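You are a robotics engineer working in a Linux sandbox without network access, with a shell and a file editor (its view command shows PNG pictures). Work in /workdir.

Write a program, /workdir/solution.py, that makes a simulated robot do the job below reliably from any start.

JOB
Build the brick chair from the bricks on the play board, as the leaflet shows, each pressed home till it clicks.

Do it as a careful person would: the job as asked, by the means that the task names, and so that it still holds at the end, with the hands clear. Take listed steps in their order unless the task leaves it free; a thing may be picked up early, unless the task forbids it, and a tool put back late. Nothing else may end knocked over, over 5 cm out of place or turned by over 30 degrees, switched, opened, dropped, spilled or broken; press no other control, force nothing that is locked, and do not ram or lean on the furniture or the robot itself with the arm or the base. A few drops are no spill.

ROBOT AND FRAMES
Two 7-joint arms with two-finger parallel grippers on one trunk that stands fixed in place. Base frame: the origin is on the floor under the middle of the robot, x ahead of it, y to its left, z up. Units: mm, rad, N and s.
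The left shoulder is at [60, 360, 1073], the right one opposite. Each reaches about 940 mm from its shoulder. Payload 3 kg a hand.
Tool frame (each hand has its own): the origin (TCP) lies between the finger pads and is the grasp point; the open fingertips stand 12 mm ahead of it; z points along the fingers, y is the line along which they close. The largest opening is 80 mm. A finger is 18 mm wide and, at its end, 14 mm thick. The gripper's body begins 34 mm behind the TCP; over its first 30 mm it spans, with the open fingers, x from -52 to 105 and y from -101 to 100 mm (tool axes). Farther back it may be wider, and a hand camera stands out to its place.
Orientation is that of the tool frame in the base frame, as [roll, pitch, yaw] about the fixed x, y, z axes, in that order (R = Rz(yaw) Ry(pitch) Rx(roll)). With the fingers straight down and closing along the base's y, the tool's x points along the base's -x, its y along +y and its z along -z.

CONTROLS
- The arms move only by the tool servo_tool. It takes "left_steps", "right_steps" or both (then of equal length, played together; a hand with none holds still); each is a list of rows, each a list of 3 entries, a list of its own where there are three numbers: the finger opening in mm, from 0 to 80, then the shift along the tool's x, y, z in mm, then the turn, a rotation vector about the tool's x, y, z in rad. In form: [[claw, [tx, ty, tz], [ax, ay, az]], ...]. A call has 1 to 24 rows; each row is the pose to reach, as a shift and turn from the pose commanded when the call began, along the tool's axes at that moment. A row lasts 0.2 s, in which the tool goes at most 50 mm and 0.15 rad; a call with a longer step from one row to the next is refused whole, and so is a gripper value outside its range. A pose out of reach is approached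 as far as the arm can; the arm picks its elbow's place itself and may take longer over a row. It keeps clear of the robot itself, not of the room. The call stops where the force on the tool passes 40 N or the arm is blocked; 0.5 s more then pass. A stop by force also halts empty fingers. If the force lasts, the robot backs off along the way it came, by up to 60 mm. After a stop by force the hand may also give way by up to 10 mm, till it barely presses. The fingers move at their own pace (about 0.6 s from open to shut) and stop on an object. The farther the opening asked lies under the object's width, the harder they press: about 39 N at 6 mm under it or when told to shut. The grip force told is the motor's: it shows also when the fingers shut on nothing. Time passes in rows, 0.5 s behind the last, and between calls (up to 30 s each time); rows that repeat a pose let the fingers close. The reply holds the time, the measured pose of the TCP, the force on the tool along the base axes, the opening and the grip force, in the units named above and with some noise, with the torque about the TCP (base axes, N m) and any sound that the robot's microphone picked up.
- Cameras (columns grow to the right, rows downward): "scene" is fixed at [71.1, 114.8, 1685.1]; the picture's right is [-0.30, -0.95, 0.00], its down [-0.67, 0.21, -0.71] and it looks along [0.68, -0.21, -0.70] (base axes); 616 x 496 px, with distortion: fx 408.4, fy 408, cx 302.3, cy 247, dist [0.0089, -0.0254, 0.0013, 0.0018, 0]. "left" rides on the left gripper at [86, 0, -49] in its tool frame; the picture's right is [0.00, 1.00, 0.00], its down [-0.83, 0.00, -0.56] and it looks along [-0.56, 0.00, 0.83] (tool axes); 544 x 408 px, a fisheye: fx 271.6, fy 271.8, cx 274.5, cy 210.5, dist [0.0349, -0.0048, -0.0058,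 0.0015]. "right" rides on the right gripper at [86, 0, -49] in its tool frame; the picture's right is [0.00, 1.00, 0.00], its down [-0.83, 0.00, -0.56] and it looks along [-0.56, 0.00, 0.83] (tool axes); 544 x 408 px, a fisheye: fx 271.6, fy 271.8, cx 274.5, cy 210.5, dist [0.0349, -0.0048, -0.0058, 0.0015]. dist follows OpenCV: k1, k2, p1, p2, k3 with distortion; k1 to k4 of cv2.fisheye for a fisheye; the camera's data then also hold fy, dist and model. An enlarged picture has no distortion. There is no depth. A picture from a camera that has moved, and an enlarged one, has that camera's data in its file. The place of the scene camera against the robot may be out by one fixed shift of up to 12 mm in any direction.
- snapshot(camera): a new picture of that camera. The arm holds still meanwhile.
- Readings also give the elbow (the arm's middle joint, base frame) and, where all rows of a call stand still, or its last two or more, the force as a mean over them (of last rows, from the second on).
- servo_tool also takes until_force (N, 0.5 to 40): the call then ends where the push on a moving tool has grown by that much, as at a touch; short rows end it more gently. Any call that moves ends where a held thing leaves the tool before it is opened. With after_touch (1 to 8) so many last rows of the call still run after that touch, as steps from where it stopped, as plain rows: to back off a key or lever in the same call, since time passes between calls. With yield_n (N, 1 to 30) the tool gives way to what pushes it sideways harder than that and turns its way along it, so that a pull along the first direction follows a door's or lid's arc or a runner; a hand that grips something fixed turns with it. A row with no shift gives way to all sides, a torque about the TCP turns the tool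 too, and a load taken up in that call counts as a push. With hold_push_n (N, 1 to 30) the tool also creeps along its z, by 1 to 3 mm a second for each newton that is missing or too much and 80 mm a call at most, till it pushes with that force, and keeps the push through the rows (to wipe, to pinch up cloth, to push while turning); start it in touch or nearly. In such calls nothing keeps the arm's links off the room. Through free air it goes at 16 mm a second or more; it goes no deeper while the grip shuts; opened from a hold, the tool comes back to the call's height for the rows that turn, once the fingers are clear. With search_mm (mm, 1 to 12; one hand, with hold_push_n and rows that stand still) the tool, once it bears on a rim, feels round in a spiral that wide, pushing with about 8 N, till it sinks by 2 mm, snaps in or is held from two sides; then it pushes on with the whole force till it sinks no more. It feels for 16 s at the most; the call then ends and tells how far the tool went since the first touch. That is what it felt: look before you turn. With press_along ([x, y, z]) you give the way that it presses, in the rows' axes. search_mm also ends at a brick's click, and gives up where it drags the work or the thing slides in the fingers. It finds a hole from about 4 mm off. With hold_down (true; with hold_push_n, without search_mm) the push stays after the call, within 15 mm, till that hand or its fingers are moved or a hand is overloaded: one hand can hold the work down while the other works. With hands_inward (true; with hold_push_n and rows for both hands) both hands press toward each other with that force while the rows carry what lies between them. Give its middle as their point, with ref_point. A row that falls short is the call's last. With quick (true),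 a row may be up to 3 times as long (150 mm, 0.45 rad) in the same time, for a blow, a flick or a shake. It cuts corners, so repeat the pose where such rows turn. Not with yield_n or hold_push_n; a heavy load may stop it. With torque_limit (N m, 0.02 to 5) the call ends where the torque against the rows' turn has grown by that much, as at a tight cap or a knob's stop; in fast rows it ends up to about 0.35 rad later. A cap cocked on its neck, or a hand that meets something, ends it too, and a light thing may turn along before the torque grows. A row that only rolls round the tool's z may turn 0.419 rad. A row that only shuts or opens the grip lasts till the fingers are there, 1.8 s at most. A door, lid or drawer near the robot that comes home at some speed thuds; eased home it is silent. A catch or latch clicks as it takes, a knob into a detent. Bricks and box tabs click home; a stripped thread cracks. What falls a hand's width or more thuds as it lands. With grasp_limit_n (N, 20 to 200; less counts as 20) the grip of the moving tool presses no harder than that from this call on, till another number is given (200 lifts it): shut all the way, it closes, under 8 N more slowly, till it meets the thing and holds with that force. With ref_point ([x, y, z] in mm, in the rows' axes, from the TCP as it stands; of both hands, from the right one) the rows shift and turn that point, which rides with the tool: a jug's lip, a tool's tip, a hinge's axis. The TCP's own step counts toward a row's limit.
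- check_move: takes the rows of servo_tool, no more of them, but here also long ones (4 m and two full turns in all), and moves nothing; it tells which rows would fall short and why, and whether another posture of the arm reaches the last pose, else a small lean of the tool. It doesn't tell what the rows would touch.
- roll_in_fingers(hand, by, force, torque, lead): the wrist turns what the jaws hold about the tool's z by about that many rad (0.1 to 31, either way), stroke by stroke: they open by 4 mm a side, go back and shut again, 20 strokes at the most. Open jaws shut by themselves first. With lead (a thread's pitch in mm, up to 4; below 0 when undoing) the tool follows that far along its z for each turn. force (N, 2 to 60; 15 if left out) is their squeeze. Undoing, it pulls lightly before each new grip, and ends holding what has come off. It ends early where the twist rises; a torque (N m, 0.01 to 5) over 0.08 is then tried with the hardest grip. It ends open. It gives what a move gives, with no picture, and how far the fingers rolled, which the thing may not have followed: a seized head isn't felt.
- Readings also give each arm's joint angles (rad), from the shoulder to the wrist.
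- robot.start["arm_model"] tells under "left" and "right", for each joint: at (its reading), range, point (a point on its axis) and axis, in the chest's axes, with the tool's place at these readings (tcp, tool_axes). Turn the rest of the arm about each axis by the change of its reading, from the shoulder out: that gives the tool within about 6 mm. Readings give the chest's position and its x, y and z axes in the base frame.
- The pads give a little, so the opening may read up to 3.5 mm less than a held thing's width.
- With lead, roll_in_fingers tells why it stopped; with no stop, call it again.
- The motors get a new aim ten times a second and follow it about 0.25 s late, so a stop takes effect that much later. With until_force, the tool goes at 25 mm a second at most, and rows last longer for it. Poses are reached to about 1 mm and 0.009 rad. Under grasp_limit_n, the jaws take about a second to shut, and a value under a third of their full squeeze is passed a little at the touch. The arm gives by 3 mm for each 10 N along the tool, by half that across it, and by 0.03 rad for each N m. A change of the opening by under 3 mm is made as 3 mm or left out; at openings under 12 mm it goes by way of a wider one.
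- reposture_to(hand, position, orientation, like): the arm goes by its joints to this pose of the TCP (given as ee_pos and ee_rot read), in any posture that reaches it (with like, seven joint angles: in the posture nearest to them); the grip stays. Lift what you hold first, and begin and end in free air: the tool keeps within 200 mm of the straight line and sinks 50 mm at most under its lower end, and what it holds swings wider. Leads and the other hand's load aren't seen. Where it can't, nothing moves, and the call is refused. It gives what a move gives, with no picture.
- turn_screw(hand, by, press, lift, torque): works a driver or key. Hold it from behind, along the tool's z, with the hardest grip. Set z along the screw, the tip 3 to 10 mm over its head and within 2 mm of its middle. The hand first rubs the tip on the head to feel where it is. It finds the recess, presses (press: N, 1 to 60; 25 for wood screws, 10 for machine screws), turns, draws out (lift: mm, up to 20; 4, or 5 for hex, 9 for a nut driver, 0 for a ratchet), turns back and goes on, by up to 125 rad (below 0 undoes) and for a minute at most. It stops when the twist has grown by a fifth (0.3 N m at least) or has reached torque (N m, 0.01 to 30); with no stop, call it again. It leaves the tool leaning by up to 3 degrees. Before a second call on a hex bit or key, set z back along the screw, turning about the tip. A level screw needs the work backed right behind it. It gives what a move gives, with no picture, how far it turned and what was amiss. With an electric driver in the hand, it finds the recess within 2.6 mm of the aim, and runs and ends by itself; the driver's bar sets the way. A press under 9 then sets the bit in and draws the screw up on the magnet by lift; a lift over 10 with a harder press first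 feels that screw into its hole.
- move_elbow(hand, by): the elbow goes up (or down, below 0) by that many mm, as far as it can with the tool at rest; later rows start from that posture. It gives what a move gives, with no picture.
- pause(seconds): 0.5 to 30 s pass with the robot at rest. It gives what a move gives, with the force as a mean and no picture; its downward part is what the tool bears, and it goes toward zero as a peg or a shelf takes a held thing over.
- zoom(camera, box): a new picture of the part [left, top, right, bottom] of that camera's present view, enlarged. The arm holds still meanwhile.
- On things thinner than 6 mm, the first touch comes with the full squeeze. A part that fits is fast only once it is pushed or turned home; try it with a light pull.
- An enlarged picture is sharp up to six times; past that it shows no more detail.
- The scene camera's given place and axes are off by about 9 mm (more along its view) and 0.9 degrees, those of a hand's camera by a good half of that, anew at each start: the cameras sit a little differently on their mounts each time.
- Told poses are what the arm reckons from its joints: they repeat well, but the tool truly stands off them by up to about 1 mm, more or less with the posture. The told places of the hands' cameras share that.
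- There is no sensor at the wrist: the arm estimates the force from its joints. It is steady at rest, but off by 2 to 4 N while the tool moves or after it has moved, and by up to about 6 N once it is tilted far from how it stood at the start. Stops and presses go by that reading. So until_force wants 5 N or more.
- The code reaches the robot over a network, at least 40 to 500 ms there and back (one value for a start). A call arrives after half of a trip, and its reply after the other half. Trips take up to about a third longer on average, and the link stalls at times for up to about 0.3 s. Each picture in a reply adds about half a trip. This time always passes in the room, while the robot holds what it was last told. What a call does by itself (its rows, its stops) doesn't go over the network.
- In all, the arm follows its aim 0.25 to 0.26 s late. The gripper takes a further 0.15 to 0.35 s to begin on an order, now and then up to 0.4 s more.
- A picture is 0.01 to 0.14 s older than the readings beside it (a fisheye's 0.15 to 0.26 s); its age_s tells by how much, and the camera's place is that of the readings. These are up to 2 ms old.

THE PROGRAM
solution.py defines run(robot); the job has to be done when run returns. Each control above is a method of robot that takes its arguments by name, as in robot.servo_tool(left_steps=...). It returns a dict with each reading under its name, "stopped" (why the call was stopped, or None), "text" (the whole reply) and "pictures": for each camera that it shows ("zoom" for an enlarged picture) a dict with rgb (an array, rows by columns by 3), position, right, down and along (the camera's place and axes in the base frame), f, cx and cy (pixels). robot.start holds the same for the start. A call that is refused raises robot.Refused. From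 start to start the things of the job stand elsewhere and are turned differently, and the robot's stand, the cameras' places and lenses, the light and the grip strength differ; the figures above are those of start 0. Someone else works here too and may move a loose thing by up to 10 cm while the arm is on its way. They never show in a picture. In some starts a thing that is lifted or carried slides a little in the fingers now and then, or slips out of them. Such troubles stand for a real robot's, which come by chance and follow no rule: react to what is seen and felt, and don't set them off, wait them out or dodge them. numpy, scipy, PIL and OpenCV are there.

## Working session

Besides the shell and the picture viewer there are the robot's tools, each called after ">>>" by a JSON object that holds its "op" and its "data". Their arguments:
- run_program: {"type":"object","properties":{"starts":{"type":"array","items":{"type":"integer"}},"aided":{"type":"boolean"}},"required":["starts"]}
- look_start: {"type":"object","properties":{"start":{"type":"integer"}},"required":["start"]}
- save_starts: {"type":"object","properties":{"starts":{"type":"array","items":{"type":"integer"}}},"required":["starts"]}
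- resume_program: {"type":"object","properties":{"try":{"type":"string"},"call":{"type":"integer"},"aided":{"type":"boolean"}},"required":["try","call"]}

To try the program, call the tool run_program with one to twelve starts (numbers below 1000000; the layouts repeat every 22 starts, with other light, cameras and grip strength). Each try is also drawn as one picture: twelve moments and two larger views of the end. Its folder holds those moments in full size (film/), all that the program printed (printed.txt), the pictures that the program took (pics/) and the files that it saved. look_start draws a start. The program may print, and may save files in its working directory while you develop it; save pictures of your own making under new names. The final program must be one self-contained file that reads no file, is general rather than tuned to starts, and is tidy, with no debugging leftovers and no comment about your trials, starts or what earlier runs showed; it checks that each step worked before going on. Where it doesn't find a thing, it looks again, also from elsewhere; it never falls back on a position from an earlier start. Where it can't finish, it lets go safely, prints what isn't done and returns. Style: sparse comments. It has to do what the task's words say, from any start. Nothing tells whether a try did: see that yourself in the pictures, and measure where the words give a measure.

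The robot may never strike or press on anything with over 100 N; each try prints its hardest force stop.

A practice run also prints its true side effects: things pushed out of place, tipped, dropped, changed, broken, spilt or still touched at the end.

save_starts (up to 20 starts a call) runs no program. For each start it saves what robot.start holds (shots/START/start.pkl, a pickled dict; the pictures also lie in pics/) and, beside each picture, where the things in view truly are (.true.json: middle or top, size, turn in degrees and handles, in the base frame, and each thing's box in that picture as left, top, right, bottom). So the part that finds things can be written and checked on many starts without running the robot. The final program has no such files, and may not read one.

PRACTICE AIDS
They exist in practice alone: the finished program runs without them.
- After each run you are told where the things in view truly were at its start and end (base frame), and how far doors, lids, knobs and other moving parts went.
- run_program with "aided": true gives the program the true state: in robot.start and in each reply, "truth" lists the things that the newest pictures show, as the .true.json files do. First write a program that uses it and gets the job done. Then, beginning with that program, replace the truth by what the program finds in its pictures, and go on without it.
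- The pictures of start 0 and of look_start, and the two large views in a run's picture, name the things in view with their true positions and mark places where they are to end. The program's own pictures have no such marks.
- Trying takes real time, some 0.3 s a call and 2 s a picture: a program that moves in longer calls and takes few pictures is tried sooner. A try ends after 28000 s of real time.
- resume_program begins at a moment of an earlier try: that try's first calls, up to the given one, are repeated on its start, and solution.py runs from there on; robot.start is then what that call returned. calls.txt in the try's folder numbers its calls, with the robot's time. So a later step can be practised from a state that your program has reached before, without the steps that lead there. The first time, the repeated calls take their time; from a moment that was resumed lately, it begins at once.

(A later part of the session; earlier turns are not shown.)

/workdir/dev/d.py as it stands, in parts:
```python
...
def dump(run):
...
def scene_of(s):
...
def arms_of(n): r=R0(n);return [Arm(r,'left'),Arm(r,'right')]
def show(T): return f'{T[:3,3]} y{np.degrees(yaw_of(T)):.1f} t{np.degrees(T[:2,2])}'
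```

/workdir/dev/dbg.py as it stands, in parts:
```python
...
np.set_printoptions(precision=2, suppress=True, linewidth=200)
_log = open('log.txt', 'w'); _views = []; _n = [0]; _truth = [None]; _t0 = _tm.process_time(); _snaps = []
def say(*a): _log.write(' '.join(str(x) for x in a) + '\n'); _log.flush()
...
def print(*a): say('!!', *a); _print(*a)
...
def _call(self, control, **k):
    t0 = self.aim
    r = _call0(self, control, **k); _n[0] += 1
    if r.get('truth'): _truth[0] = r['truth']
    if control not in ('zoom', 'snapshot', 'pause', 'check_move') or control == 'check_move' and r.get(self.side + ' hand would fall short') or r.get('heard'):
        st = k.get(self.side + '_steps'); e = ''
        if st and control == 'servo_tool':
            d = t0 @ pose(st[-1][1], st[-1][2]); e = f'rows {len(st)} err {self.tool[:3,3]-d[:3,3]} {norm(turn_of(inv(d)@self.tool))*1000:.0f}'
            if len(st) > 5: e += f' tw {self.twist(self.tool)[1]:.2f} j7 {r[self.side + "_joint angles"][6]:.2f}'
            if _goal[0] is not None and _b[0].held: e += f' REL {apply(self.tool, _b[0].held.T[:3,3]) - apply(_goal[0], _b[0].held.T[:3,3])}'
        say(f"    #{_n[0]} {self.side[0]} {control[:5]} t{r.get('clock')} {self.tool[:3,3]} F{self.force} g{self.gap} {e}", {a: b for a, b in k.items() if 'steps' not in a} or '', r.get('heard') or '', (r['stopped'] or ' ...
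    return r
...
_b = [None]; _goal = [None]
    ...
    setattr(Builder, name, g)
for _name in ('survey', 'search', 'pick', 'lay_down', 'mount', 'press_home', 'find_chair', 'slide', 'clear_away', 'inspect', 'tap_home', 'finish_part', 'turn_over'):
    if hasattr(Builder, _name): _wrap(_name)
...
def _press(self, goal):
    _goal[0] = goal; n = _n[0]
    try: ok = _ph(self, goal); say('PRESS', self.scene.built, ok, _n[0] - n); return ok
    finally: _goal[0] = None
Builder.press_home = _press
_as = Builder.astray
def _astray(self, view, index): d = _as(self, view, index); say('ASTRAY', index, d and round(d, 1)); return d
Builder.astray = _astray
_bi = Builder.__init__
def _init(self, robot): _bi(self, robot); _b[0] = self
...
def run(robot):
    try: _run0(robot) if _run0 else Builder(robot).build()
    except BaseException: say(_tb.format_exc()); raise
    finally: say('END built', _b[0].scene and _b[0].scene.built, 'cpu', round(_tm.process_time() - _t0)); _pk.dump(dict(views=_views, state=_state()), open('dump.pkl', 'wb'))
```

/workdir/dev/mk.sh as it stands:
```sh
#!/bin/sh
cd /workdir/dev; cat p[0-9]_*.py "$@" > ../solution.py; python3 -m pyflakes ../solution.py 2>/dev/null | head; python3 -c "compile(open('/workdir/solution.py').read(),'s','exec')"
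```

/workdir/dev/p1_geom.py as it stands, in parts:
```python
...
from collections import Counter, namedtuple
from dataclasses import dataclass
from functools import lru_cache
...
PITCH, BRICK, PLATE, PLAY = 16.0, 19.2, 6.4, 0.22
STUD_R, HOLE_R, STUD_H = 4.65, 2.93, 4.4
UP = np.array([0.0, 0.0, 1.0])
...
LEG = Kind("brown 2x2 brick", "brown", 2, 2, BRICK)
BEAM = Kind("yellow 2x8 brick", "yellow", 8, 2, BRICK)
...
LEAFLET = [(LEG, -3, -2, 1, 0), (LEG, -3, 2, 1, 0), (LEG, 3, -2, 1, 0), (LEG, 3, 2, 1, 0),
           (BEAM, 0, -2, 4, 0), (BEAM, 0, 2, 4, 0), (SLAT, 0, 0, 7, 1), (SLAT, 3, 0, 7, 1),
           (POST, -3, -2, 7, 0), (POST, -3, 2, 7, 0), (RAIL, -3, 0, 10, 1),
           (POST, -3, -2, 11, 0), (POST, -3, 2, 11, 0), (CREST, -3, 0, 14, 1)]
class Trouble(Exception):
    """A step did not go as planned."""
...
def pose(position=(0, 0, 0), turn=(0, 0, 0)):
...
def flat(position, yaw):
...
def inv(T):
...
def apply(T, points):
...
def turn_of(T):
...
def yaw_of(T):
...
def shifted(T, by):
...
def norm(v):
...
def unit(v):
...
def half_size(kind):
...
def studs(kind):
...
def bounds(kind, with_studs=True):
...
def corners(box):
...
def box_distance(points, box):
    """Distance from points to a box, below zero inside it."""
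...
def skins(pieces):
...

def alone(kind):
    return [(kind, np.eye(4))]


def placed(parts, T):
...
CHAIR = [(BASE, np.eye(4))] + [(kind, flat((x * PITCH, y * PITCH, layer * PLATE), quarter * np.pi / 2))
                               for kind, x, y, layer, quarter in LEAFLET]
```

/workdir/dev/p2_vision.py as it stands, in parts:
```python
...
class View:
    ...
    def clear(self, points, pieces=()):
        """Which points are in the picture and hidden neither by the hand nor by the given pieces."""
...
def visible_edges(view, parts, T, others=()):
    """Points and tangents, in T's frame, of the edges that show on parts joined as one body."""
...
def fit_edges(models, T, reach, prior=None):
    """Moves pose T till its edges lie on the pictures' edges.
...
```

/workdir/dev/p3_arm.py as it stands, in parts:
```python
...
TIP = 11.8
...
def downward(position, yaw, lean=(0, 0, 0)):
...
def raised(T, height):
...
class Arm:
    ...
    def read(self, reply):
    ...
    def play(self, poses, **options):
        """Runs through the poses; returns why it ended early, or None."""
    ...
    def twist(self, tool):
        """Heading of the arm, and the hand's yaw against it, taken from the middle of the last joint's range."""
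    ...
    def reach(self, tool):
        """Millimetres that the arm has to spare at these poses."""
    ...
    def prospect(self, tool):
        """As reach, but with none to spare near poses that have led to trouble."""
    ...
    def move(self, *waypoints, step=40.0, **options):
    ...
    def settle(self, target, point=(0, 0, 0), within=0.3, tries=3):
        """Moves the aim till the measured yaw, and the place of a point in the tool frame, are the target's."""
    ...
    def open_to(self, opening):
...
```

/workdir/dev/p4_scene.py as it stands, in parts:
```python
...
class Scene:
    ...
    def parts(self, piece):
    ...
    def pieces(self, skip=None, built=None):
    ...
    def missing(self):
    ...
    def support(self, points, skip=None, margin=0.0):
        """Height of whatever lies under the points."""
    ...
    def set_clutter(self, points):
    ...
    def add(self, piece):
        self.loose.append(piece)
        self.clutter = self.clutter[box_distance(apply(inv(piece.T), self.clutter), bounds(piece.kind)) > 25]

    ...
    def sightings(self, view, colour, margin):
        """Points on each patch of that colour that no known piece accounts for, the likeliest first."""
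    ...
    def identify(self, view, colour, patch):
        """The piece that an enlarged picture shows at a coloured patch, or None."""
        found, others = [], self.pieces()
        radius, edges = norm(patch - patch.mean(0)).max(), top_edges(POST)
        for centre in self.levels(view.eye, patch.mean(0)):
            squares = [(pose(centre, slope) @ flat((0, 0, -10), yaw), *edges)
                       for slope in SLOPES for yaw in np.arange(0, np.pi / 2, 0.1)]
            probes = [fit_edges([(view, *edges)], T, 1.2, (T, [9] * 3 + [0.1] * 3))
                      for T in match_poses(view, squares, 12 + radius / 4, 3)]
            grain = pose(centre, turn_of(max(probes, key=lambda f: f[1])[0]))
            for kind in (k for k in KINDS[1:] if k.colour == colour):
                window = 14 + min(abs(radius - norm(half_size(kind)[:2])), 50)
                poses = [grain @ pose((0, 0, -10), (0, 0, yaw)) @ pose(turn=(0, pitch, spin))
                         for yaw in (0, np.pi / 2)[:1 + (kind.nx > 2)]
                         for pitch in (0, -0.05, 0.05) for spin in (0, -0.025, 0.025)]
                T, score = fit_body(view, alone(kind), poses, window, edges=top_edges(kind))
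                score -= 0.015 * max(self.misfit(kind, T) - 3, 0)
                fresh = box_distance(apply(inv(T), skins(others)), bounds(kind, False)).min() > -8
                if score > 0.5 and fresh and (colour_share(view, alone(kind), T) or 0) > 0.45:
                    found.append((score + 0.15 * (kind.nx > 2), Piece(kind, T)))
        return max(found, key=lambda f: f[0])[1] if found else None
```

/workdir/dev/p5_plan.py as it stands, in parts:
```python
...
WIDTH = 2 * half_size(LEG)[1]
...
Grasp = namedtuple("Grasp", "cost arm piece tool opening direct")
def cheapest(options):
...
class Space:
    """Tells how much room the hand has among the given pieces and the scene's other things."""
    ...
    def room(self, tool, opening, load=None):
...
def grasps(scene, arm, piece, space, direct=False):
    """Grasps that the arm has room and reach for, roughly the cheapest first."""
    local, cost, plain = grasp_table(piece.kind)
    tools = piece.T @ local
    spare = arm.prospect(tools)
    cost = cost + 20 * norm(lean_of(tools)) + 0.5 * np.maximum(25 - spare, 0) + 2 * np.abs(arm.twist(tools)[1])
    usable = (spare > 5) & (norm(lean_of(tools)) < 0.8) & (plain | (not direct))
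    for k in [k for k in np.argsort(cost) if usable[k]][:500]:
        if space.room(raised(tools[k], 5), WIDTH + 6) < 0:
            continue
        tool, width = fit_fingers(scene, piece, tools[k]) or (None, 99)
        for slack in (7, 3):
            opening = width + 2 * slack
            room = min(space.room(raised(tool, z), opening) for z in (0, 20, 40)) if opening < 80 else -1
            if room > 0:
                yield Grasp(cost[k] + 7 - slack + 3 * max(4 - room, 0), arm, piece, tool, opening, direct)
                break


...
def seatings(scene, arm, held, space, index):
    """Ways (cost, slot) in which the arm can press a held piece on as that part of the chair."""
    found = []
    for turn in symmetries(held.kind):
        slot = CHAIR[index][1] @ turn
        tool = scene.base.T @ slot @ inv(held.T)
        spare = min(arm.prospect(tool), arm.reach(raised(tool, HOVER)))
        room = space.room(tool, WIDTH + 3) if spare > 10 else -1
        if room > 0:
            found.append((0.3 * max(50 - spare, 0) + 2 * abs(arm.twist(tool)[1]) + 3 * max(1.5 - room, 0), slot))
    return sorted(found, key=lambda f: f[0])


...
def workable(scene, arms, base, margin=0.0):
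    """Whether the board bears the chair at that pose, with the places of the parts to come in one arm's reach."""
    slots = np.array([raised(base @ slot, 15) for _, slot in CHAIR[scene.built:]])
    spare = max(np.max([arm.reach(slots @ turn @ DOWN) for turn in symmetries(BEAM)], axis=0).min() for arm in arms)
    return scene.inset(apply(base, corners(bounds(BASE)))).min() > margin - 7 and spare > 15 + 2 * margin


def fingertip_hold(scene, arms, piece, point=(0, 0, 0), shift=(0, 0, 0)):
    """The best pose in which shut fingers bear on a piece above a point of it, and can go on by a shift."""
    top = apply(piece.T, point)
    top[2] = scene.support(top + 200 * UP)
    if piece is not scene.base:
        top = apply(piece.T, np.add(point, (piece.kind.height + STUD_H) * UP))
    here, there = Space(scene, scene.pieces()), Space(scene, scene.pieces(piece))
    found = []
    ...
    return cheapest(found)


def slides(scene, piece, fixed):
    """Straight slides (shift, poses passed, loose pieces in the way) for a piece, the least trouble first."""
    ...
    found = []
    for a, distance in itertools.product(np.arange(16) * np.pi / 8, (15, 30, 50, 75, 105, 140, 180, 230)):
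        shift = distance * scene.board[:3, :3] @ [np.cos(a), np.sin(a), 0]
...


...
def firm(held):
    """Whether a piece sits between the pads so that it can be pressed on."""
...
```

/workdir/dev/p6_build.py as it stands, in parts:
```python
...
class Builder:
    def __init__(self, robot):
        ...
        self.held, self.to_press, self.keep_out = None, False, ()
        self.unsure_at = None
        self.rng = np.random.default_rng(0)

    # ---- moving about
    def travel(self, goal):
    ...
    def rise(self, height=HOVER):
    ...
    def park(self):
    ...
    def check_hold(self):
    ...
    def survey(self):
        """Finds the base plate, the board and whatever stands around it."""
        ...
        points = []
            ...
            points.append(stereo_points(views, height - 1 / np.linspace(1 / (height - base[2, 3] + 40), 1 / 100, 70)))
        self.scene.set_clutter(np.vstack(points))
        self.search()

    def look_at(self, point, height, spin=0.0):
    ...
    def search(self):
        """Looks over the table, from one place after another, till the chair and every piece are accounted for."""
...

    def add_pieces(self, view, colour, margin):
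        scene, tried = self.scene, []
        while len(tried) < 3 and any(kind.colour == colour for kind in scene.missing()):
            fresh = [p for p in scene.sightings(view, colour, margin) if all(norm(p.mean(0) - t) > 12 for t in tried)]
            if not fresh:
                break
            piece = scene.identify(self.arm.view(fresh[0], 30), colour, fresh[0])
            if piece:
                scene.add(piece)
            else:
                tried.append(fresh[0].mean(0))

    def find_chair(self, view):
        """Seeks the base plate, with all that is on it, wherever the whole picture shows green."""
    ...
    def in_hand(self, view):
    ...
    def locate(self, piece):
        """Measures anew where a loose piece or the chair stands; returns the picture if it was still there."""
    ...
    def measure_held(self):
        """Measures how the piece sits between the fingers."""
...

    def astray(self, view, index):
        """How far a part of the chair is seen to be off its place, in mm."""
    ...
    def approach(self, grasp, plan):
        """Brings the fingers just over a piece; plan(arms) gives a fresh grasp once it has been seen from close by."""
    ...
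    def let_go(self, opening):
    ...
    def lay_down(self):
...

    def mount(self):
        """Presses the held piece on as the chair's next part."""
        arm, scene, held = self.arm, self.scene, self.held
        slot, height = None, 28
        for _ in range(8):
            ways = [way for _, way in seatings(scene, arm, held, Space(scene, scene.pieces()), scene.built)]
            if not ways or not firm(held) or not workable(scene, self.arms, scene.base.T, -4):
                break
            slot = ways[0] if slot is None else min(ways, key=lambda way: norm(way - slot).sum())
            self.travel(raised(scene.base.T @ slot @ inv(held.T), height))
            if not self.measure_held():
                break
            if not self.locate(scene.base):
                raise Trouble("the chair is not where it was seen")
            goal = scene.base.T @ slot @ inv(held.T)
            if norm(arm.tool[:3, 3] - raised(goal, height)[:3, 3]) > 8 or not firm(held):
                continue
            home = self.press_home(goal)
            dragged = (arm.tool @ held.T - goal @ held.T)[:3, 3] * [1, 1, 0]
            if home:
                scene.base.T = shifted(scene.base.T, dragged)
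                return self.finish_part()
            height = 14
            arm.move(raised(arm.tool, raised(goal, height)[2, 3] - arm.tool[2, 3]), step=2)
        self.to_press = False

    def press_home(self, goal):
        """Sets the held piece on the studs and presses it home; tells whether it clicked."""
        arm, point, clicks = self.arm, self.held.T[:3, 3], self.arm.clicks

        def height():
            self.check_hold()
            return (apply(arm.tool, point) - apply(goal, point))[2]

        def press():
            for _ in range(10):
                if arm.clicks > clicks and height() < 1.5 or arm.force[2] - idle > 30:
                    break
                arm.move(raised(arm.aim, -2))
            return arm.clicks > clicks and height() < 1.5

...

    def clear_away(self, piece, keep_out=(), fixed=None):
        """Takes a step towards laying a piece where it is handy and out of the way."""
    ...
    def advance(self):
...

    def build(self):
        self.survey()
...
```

```bash
cd /workdir/dev && cat > ed.py <<'E'
def sub(p,a,b,n=1):
    p='/workdir/dev/'+p;s=open(p).read();assert s.count(a)>=1,(p,a);assert n==0 or s.count(a)==n,(p,a,s.count(a));open(p,'w').write(s.replace(a,b))
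def between(p,a,b,new):
    p='/workdir/dev/'+p;s=open(p).read();i=s.index(a);j=s.index(b,i) if b else len(s);open(p,'w').write(s[:i]+new+s[j:])
E
python3 - <<'E'
from ed import *
sub('p1_geom.py','''def alone(kind):''','''def overlap(a, b):
    """Whether two pieces, each given as (kind, pose), would take up the same space."""
    return any(box_distance(apply(inv(T) @ P, np.insert(studs(other), 2, other.height / 2 + 2, axis=1)), bounds(kind)).min() < 0
               for (kind, T), (other, P) in ((a, b), (b, a)))


def alone(kind):''')
sub('p4_scene.py','''        self.loose.append(piece)
''','''        self.loose = [p for p in self.loose if not overlap((p.kind, p.T), (piece.kind, piece.T))] + [piece]
''')
sub('p4_scene.py','found, others = [], self.pieces()','found, chair = [], placed(self.parts(self.base), self.base.T)')
sub('p4_scene.py','fresh = box_distance(apply(inv(T), skins(others)), bounds(kind, False)).min() > -8','fresh = not any(overlap((kind, T), part) for part in chair)')
sub('p5_plan.py','2 * np.abs(arm.twist(tools)[1])\n','2 * arm.twist(tools)[1] ** 2\n')
sub('p5_plan.py','2 * abs(arm.twist(tool)[1])','2 * arm.twist(tool)[1] ** 2',0)
sub('p5_plan.py','spare > 15 + 2 * margin','spare > 14 + margin')
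sub('p5_plan.py','(15, 30, 50, 75, 105, 140, 180, 230)','(15, 30, 50, 75, 100, 125, 150, 175, 200, 240)')
between('p5_plan.py','def fingertip_hold','def slides','''def fingertip_hold(scene, arms, piece, points, shift=(0, 0, 0)):
    """The best pose in which shut fingers bear on a piece at one of these points of it, and can go on by a shift."""
    here, there = Space(scene, scene.pieces()), Space(scene, scene.pieces(piece))
    found = []
    for point, arm, lean, yaw in itertools.product(points, arms, (0, 0.2, 0.4, 0.6), np.arange(12) * np.pi / 6):
        top = apply(piece.T, point)
        tool = downward(top, yaw + yaw_of(piece.T), lean * unit(np.cross(top - arm.shoulder, UP))) @ pose((0, 0, -TIP))
        tool = raised(tool, top[2] - apply(tool, corners(np.array([[-9, -14, TIP], [9, 14, TIP]])))[:, 2].min())
        end = shifted(tool, np.add(shift, 3 * UP))
        if min(arm.prospect(tool), arm.reach(end)) > 8 and min(here.room(raised(tool, 3), 0), there.room(end, 0)) > 0:
            cost = 40 * lean + 2 * arm.twist(tool)[1] ** 2 + 0.3 * max(40 - arm.reach(tool), 0)
            found.append(Grasp(cost + 0.4 * norm(point - points[0]), arm, piece, tool, 0, False))
    return cheapest(found)


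def top_points(kind):
    """Points on the studs that fingertips can bear on: the middle one first."""
    x, y = half_size(kind)[:2] - PITCH + PLAY
    return np.array([(*xy, kind.height + STUD_H) for xy in dict.fromkeys([(0, 0), *itertools.product((x, -x), (y, -y))])])


def drawing_points(scene, piece):
    if piece is not scene.base or scene.built == 1:
        return top_points(piece.kind)
    centre = apply(piece.T, 200 * UP)
    return [(scene.support(centre) - piece.T[2, 3]) * UP]


''')
between('p6_build.py','    def add_pieces','    def find_chair','''    def add_pieces(self, view, colour, margin):
        scene, tried = self.scene, []
        while len(tried) < 8 and any(kind.colour == colour for kind in scene.missing()):
            fresh = [p for p in scene.sightings(view, colour, margin) if all(norm(p.mean(0) - t) > 12 for t in tried)]
            if not fresh:
                break
            tried.append(fresh[0].mean(0))
            piece = scene.identify(self.arm.view(fresh[0], 30), colour, fresh[0])
            if piece:
                scene.add(piece)

''')
sub('p6_build.py','''                break
        self.unsure_at = None
''','''                break
        if not chair_seen:
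            self.unsure_at = scene.base.T[:3, 3]
            raise Trouble("the chair is not to be seen")
        self.unsure_at = None
''')
sub('p6_build.py','''    def astray(self, view, index):''','''    def take_aim(self, slot):
        """The tool's pose that seats the held piece, from a close look at the studs that are to take it."""
        scene, held = self.scene, self.held
        box = bounds(held.kind, False) * [1, 1, 0] + [[-24, -24, -5.5], [24, 24, STUD_H + 1]]
        view = self.arm.view(apply(scene.base.T @ slot, corners(box)), 0)
        others = scene.pieces(scene.base) + self.in_hand(view)
        points, tangents = visible_edges(view, scene.parts(scene.base), scene.base.T, others)
        near = box_distance(apply(inv(slot), points), box) < 0
        prior = (scene.base.T, (0.6, 0.6, 0.1, 0.001, 0.001, 0.004))
        T, score = fit_edges([(view, points[near], tangents[near])], scene.base.T, 0.8, prior)
        return (T if score > 0.45 else scene.base.T) @ slot @ inv(held.T)

    def astray(self, view, index):''')
between('p6_build.py','    def mount(self):','    def clear_away','''    def mount(self):
        """Presses the held piece on as the chair's next part."""
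        arm, scene, held = self.arm, self.scene, self.held
        slot, height = None, 28
        for _ in range(8):
            ways = [way for _, way in seatings(scene, arm, held, Space(scene, scene.pieces()), scene.built)]
            if not ways or not firm(held) or not workable(scene, self.arms, scene.base.T, -4):
                break
            slot = ways[0] if slot is None else min(ways, key=lambda way: norm(way - slot).sum())
            self.travel(raised(scene.base.T @ slot @ inv(held.T), height))
            if not self.measure_held():
                break
            standing = scene.base.T
            if not self.locate(scene.base):
                raise Trouble("the chair is not where it was seen")
            lifted = ((scene.base.T - standing) @ slot)[2, 3]
            if lifted > 5:
                # The piece has caught on the studs, and the chair hangs from it.
                scene.base.T = standing
                arm.move(raised(arm.tool, -lifted - 1), step=2, until_force=10)
                return self.finish_part(False)
            if norm((arm.tool @ held.T - raised(scene.base.T @ slot, height))[:3, 3]) > 8 or not firm(held):
                continue
            clicks, goal = arm.clicks, self.take_aim(slot)
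            left = self.press_home(goal)
            if arm.clicks > clicks or left < 2:
                scene.base.T = shifted(scene.base.T, ((arm.tool - goal) @ held.T)[:3, 3] * [1, 1, 0])
                return self.finish_part(arm.clicks > clicks and left < 1.5)
            height = 16
            arm.move(raised(arm.tool, max(height - left, 3)), step=2)
        self.to_press = False

    def bear_down(self, done):
        """Presses ever harder, till done() or till the force is more than a brick takes."""
        arm = self.arm
        idle = min(arm.force[2], 3)
        for _ in range(12):
            if done() or arm.force[2] - idle > 29 or arm.move(raised(arm.aim, -2)):
                break

    def press_home(self, goal):
        """Sets the held piece on the studs and presses it home; returns how many mm it is left above its place."""
        arm, point, clicks = self.arm, self.held.T[:3, 3], self.arm.clicks

        def offset():
            self.check_hold()
            return apply(arm.tool, point) - apply(goal, point)

        def home():
            return arm.clicks > clicks and offset()[2] < 1.5

        arm.move(raised(goal, 6.5), step=6, until_force=10)
        for k, scatter in enumerate((0, 0, 0.3, 0.4, 0.5, 0.5)):
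            if k:
                arm.move(raised(arm.aim, 4.5))
            arm.settle(shifted(goal, np.r_[self.rng.normal(0, scatter, 2), 6.5]), point, tries=2)
            arm.move(raised(arm.aim, 2 - offset()[2]))
            if offset()[2] > STUD_H + 2:
                return offset()[2]
            if offset()[2] < STUD_H - 0.55:
                self.bear_down(home)
                break
        if arm.clicks == clicks and offset()[2] > 2:
            arm.move(raised(arm.tool, -0.5))
            arm.play([arm.aim] * 2, hold_push_n=26, search_mm=3)
            if not home() and offset()[2] < STUD_H - 0.55:
                arm.move(shifted(goal, offset() - UP))
                self.bear_down(home)
        return offset()[2]

    def tap(self, point):
        """Presses on a point of the chair with the shut fingertips; tells whether something clicked."""
        arm, scene, clicks = self.arm, self.scene, self.arm.clicks
        hold = fingertip_hold(scene, [arm], scene.base, [point])
        if hold:
            arm.opening = 0
            self.travel(raised(hold.tool, 20))
            arm.move(raised(hold.tool, -3), step=2, until_force=6)
            self.bear_down(lambda: arm.clicks > clicks)
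            self.rise()
            arm.open_to(60)
        return arm.clicks > clicks

    def finish_part(self, clicked):
        """Lets go of a part that sits on its studs, and sees to it that it is home."""
        arm, scene, index = self.arm, self.scene, self.scene.built
        kind, slot = CHAIR[index]
        arm.move(arm.tool)
        scene.built += 1
        self.let_go(WIDTH + 4)
        for point in [*apply(slot, top_points(kind)), None]:
            view = self.locate(scene.base)
            off = self.astray(view, index) if view else None
            if clicked and (off or 0) < 2.5:
                return
            if not view or (off or 0) > 7 or point is None:
                break
            clicked = self.tap(point)
        scene.built, self.unsure_at = index, scene.base.T[:3, 3]
        raise Trouble(f"the {kind.name} is not home")

    def slide(self, piece, good, fixed):
        """Draws a piece or the chair along under the fingertips, to the handiest pose that good(pose, removed) accepts."""
        scene = self.scene
        points = drawing_points(scene, piece)
        for shift, swept, blockers in slides(scene, piece, fixed) if fingertip_hold(scene, self.arms, piece, points) else ():
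            def plan(arms):
                return fingertip_hold(scene, arms, piece, points, shift)

            if not good(swept[-1][1], blockers):
                continue
            if blockers:
                return self.clear_away(blockers[0], swept, [*fixed, piece])
            if not plan(self.arms):
                continue
            grasp = self.approach(plan(self.arms), plan)
            arm = grasp.arm
            arm.move(raised(arm.aim, -22), step=8)
            arm.move(raised(arm.aim, -16), step=2, until_force=6)
            down = (-UP @ arm.aim[:3, :3]).tolist()
            arm.move(shifted(arm.aim, shift), step=10, hold_push_n=8, press_along=down)
            piece.T = shifted(piece.T, (arm.tool - grasp.tool)[:3, 3] * [1, 1, 0])
            self.rise(15)
            arm.opening = 60
            self.rise()
            return self.locate(piece)
        raise Trouble(f"the {piece.kind.name} cannot be moved")

''')
between('p6_build.py','    def build(self):',None,'''    def add_part(self):
        """Works till the chair has one more part."""
        built, troubles = self.scene.built, 0
        for _ in range(30):
            try:
                self.advance()
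            except Trouble as trouble:
                troubles += 1
                if troubles > 7:
                    raise
                print("Trying again:", trouble)
            if self.scene.built > built or troubles == 5:
                for arm in self.arms:
                    arm.shunned.clear()
            if self.scene.built > built:
                return
        raise Trouble(f"the {CHAIR[built][0].name} would not go on")

    def stand_back(self):
        """Puts down what is held, and takes the hand away."""
        if self.held:
            with suppress(Trouble):
                self.lay_down()
        if self.held:
            self.arm.move(raised(self.arm.tool, self.scene.board[2, 3] - self.arm.tool[2, 3]), step=4, until_force=6)
            self.let_go(WIDTH + 10)
        if self.scene:
            self.park()


def run(robot):
    builder = Builder(robot)
    try:
        builder.survey()
        for _ in LEAFLET:
            builder.add_part()
        print("The chair is built.")
    except Trouble as trouble:
        left = CHAIR[builder.scene.built if builder.scene else 1:]
        print(f"Not done, as {trouble}. Still to go on:", ", ".join(kind.name for kind, _ in left))
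    with suppress(Trouble):
        builder.stand_back()
''')
sub('p1_geom.py','from dataclasses','from contextlib import suppress\nfrom dataclasses')
sub('p6_build.py','''        self.scene.set_clutter(np.vstack(points))
        self.search()
''','''        self.scene.set_clutter(np.vstack(points))
''')
sub('dbg.py','''    t0 = self.aim
''','''    t0 = self.aim
    if _tm.time() - _w0 > 2400 or _n[0] > 2500: raise SystemExit('guard')
''')
sub('dbg.py','_snaps = []','_w0 = _tm.time()')
sub('dbg.py',"e += f' REL {apply(self.tool, _b[0].held.T[:3,3]) - apply(_goal[0], _b[0].held.T[:3,3])}'","e += f' REL {(apply(self.tool, _b[0].held.T[:3,3]) - apply(_goal[0], _b[0].held.T[:3,3])) @ flat((0,0,0), yaw_of(_goal[0]))[:3,:3]} rot {np.round(1000*turn_of(inv(_goal[0])@self.tool))}'")
sub('dbg.py',"say('PRESS', self.scene.built, ok, _n[0] - n)","say('PRESS', self.scene.built, round(ok, 1), _n[0] - n)")
sub('dbg.py',"'tap_home'","'tap'")
sub('dbg.py',"_as = Builder.astray","""_ta = Builder.take_aim
def _aim(self, slot):
    g = _ta(self, slot); g0 = self.scene.base.T @ slot @ inv(self.held.T); say('   AIM', (inv(g0) @ g)[:3,3], f'{1000*turn_of(inv(g0)@g)[2]:.0f}'); return g
Builder.take_aim = _aim
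_as = Builder.astray""")
sub('dbg.py',"'cpu', round(_tm.process_time() - _t0))","'cpu', round(_tm.process_time() - _t0), 'wall', round(_tm.time() - _w0))")
sub('dbg.py',"_bi = Builder.__init__","""import signal as _sg
def _alarm(*a): raise SystemExit('guard')
try: _sg.signal(_sg.SIGALRM, _alarm); _sg.alarm(2700)
except Exception as _e: say('no alarm', _e)
_bi = Builder.__init__""")
E
./mk.sh dbg.py; cat > t13.py <<'E'
from d import *
D=dump('013_start19');sc,_=scene_of(D['state']);arms=arms_of(19)
S=slides(sc,sc.base,[])
print([(s[0][:2].round(),len(s[2])) for s in S if workable(sc,arms,s[1][-1][1],12)])
t=time.time();g=fingertip_hold(sc,arms,sc.base,drawing_points(sc,sc.base));print(g and (g.cost,show(g.tool)),time.time()-t, top_points(LEG),top_points(BEAM))
E
OMP_NUM_THREADS=1 timeout 300 python3 t13.py
```

```text
[(array([-162.,  -67.]), 2), (array([-200.,    0.]), 2), (array([-185.,  -77.]), 3), (array([-240.,    0.]), 3), (array([-222.,   92.]), 4)]
(np.float64(41.143455689853035), '[ 859.16 -101.89  816.35] y-103.3 t[21.23  6.86]') 0.21998047828674316 [[ 0.   0.  23.6]
 [-0.  -0.  23.6]
 [-0.   0.  23.6]
 [ 0.  -0.  23.6]
 [ 0.   0.  23.6]] [[  0.    0.   23.6]
 [ 48.   -0.   23.6]
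 [ 48.    0.   23.6]
 [-48.   -0.   23.6]
 [-48.    0.   23.6]]
```

```bash
cd /workdir/dev && python3 - <<'E'
from ed import *
sub('p5_plan.py','x, y = half_size(kind)[:2] - PITCH + PLAY','x, y = (kind.nx - 2) * PITCH / 2, (kind.ny - 2) * PITCH / 2')
E
./mk.sh dbg.py; cd ../runs; stat -c '%y %n' 012*/{solution.py,log.txt,film.png} 013*/{solution.py,log.txt,film.png} ../dev/old_p5.txt | cut -c12-19,36-
```

```text
04:31:56 012_start18/solution.py
04:31:56 012_start33/solution.py
04:31:54 012_start4/solution.py
04:49:07 012_start18/log.txt
04:58:23 012_start33/log.txt
04:53:28 012_start4/log.txt
00:00:00 012_start18/film.png
00:00:00 012_start33/film.png
00:00:00 012_start4/film.png
05:10:01 013_start0/solution.py
05:10:02 013_start1/solution.py
05:10:00 013_start19/solution.py
05:38:03 013_start0/log.txt
12:56:35 013_start1/log.txt
05:12:36 013_start19/log.txt
00:00:00 013_start0/film.png
00:00:00 013_start1/film.png
00:00:00 013_start19/film.png
05:08:04 ../dev/old_p5.txt
```

```bash
cd /workdir/dev && sed -i 's/_w0 > 2400/_w0 > 4200/; s/alarm(2700)/alarm(4500)/; s/_n\[0\] > 2500/_n[0] > 1800/' dbg.py && ./mk.sh dbg.py
```

```text
(no output)
```

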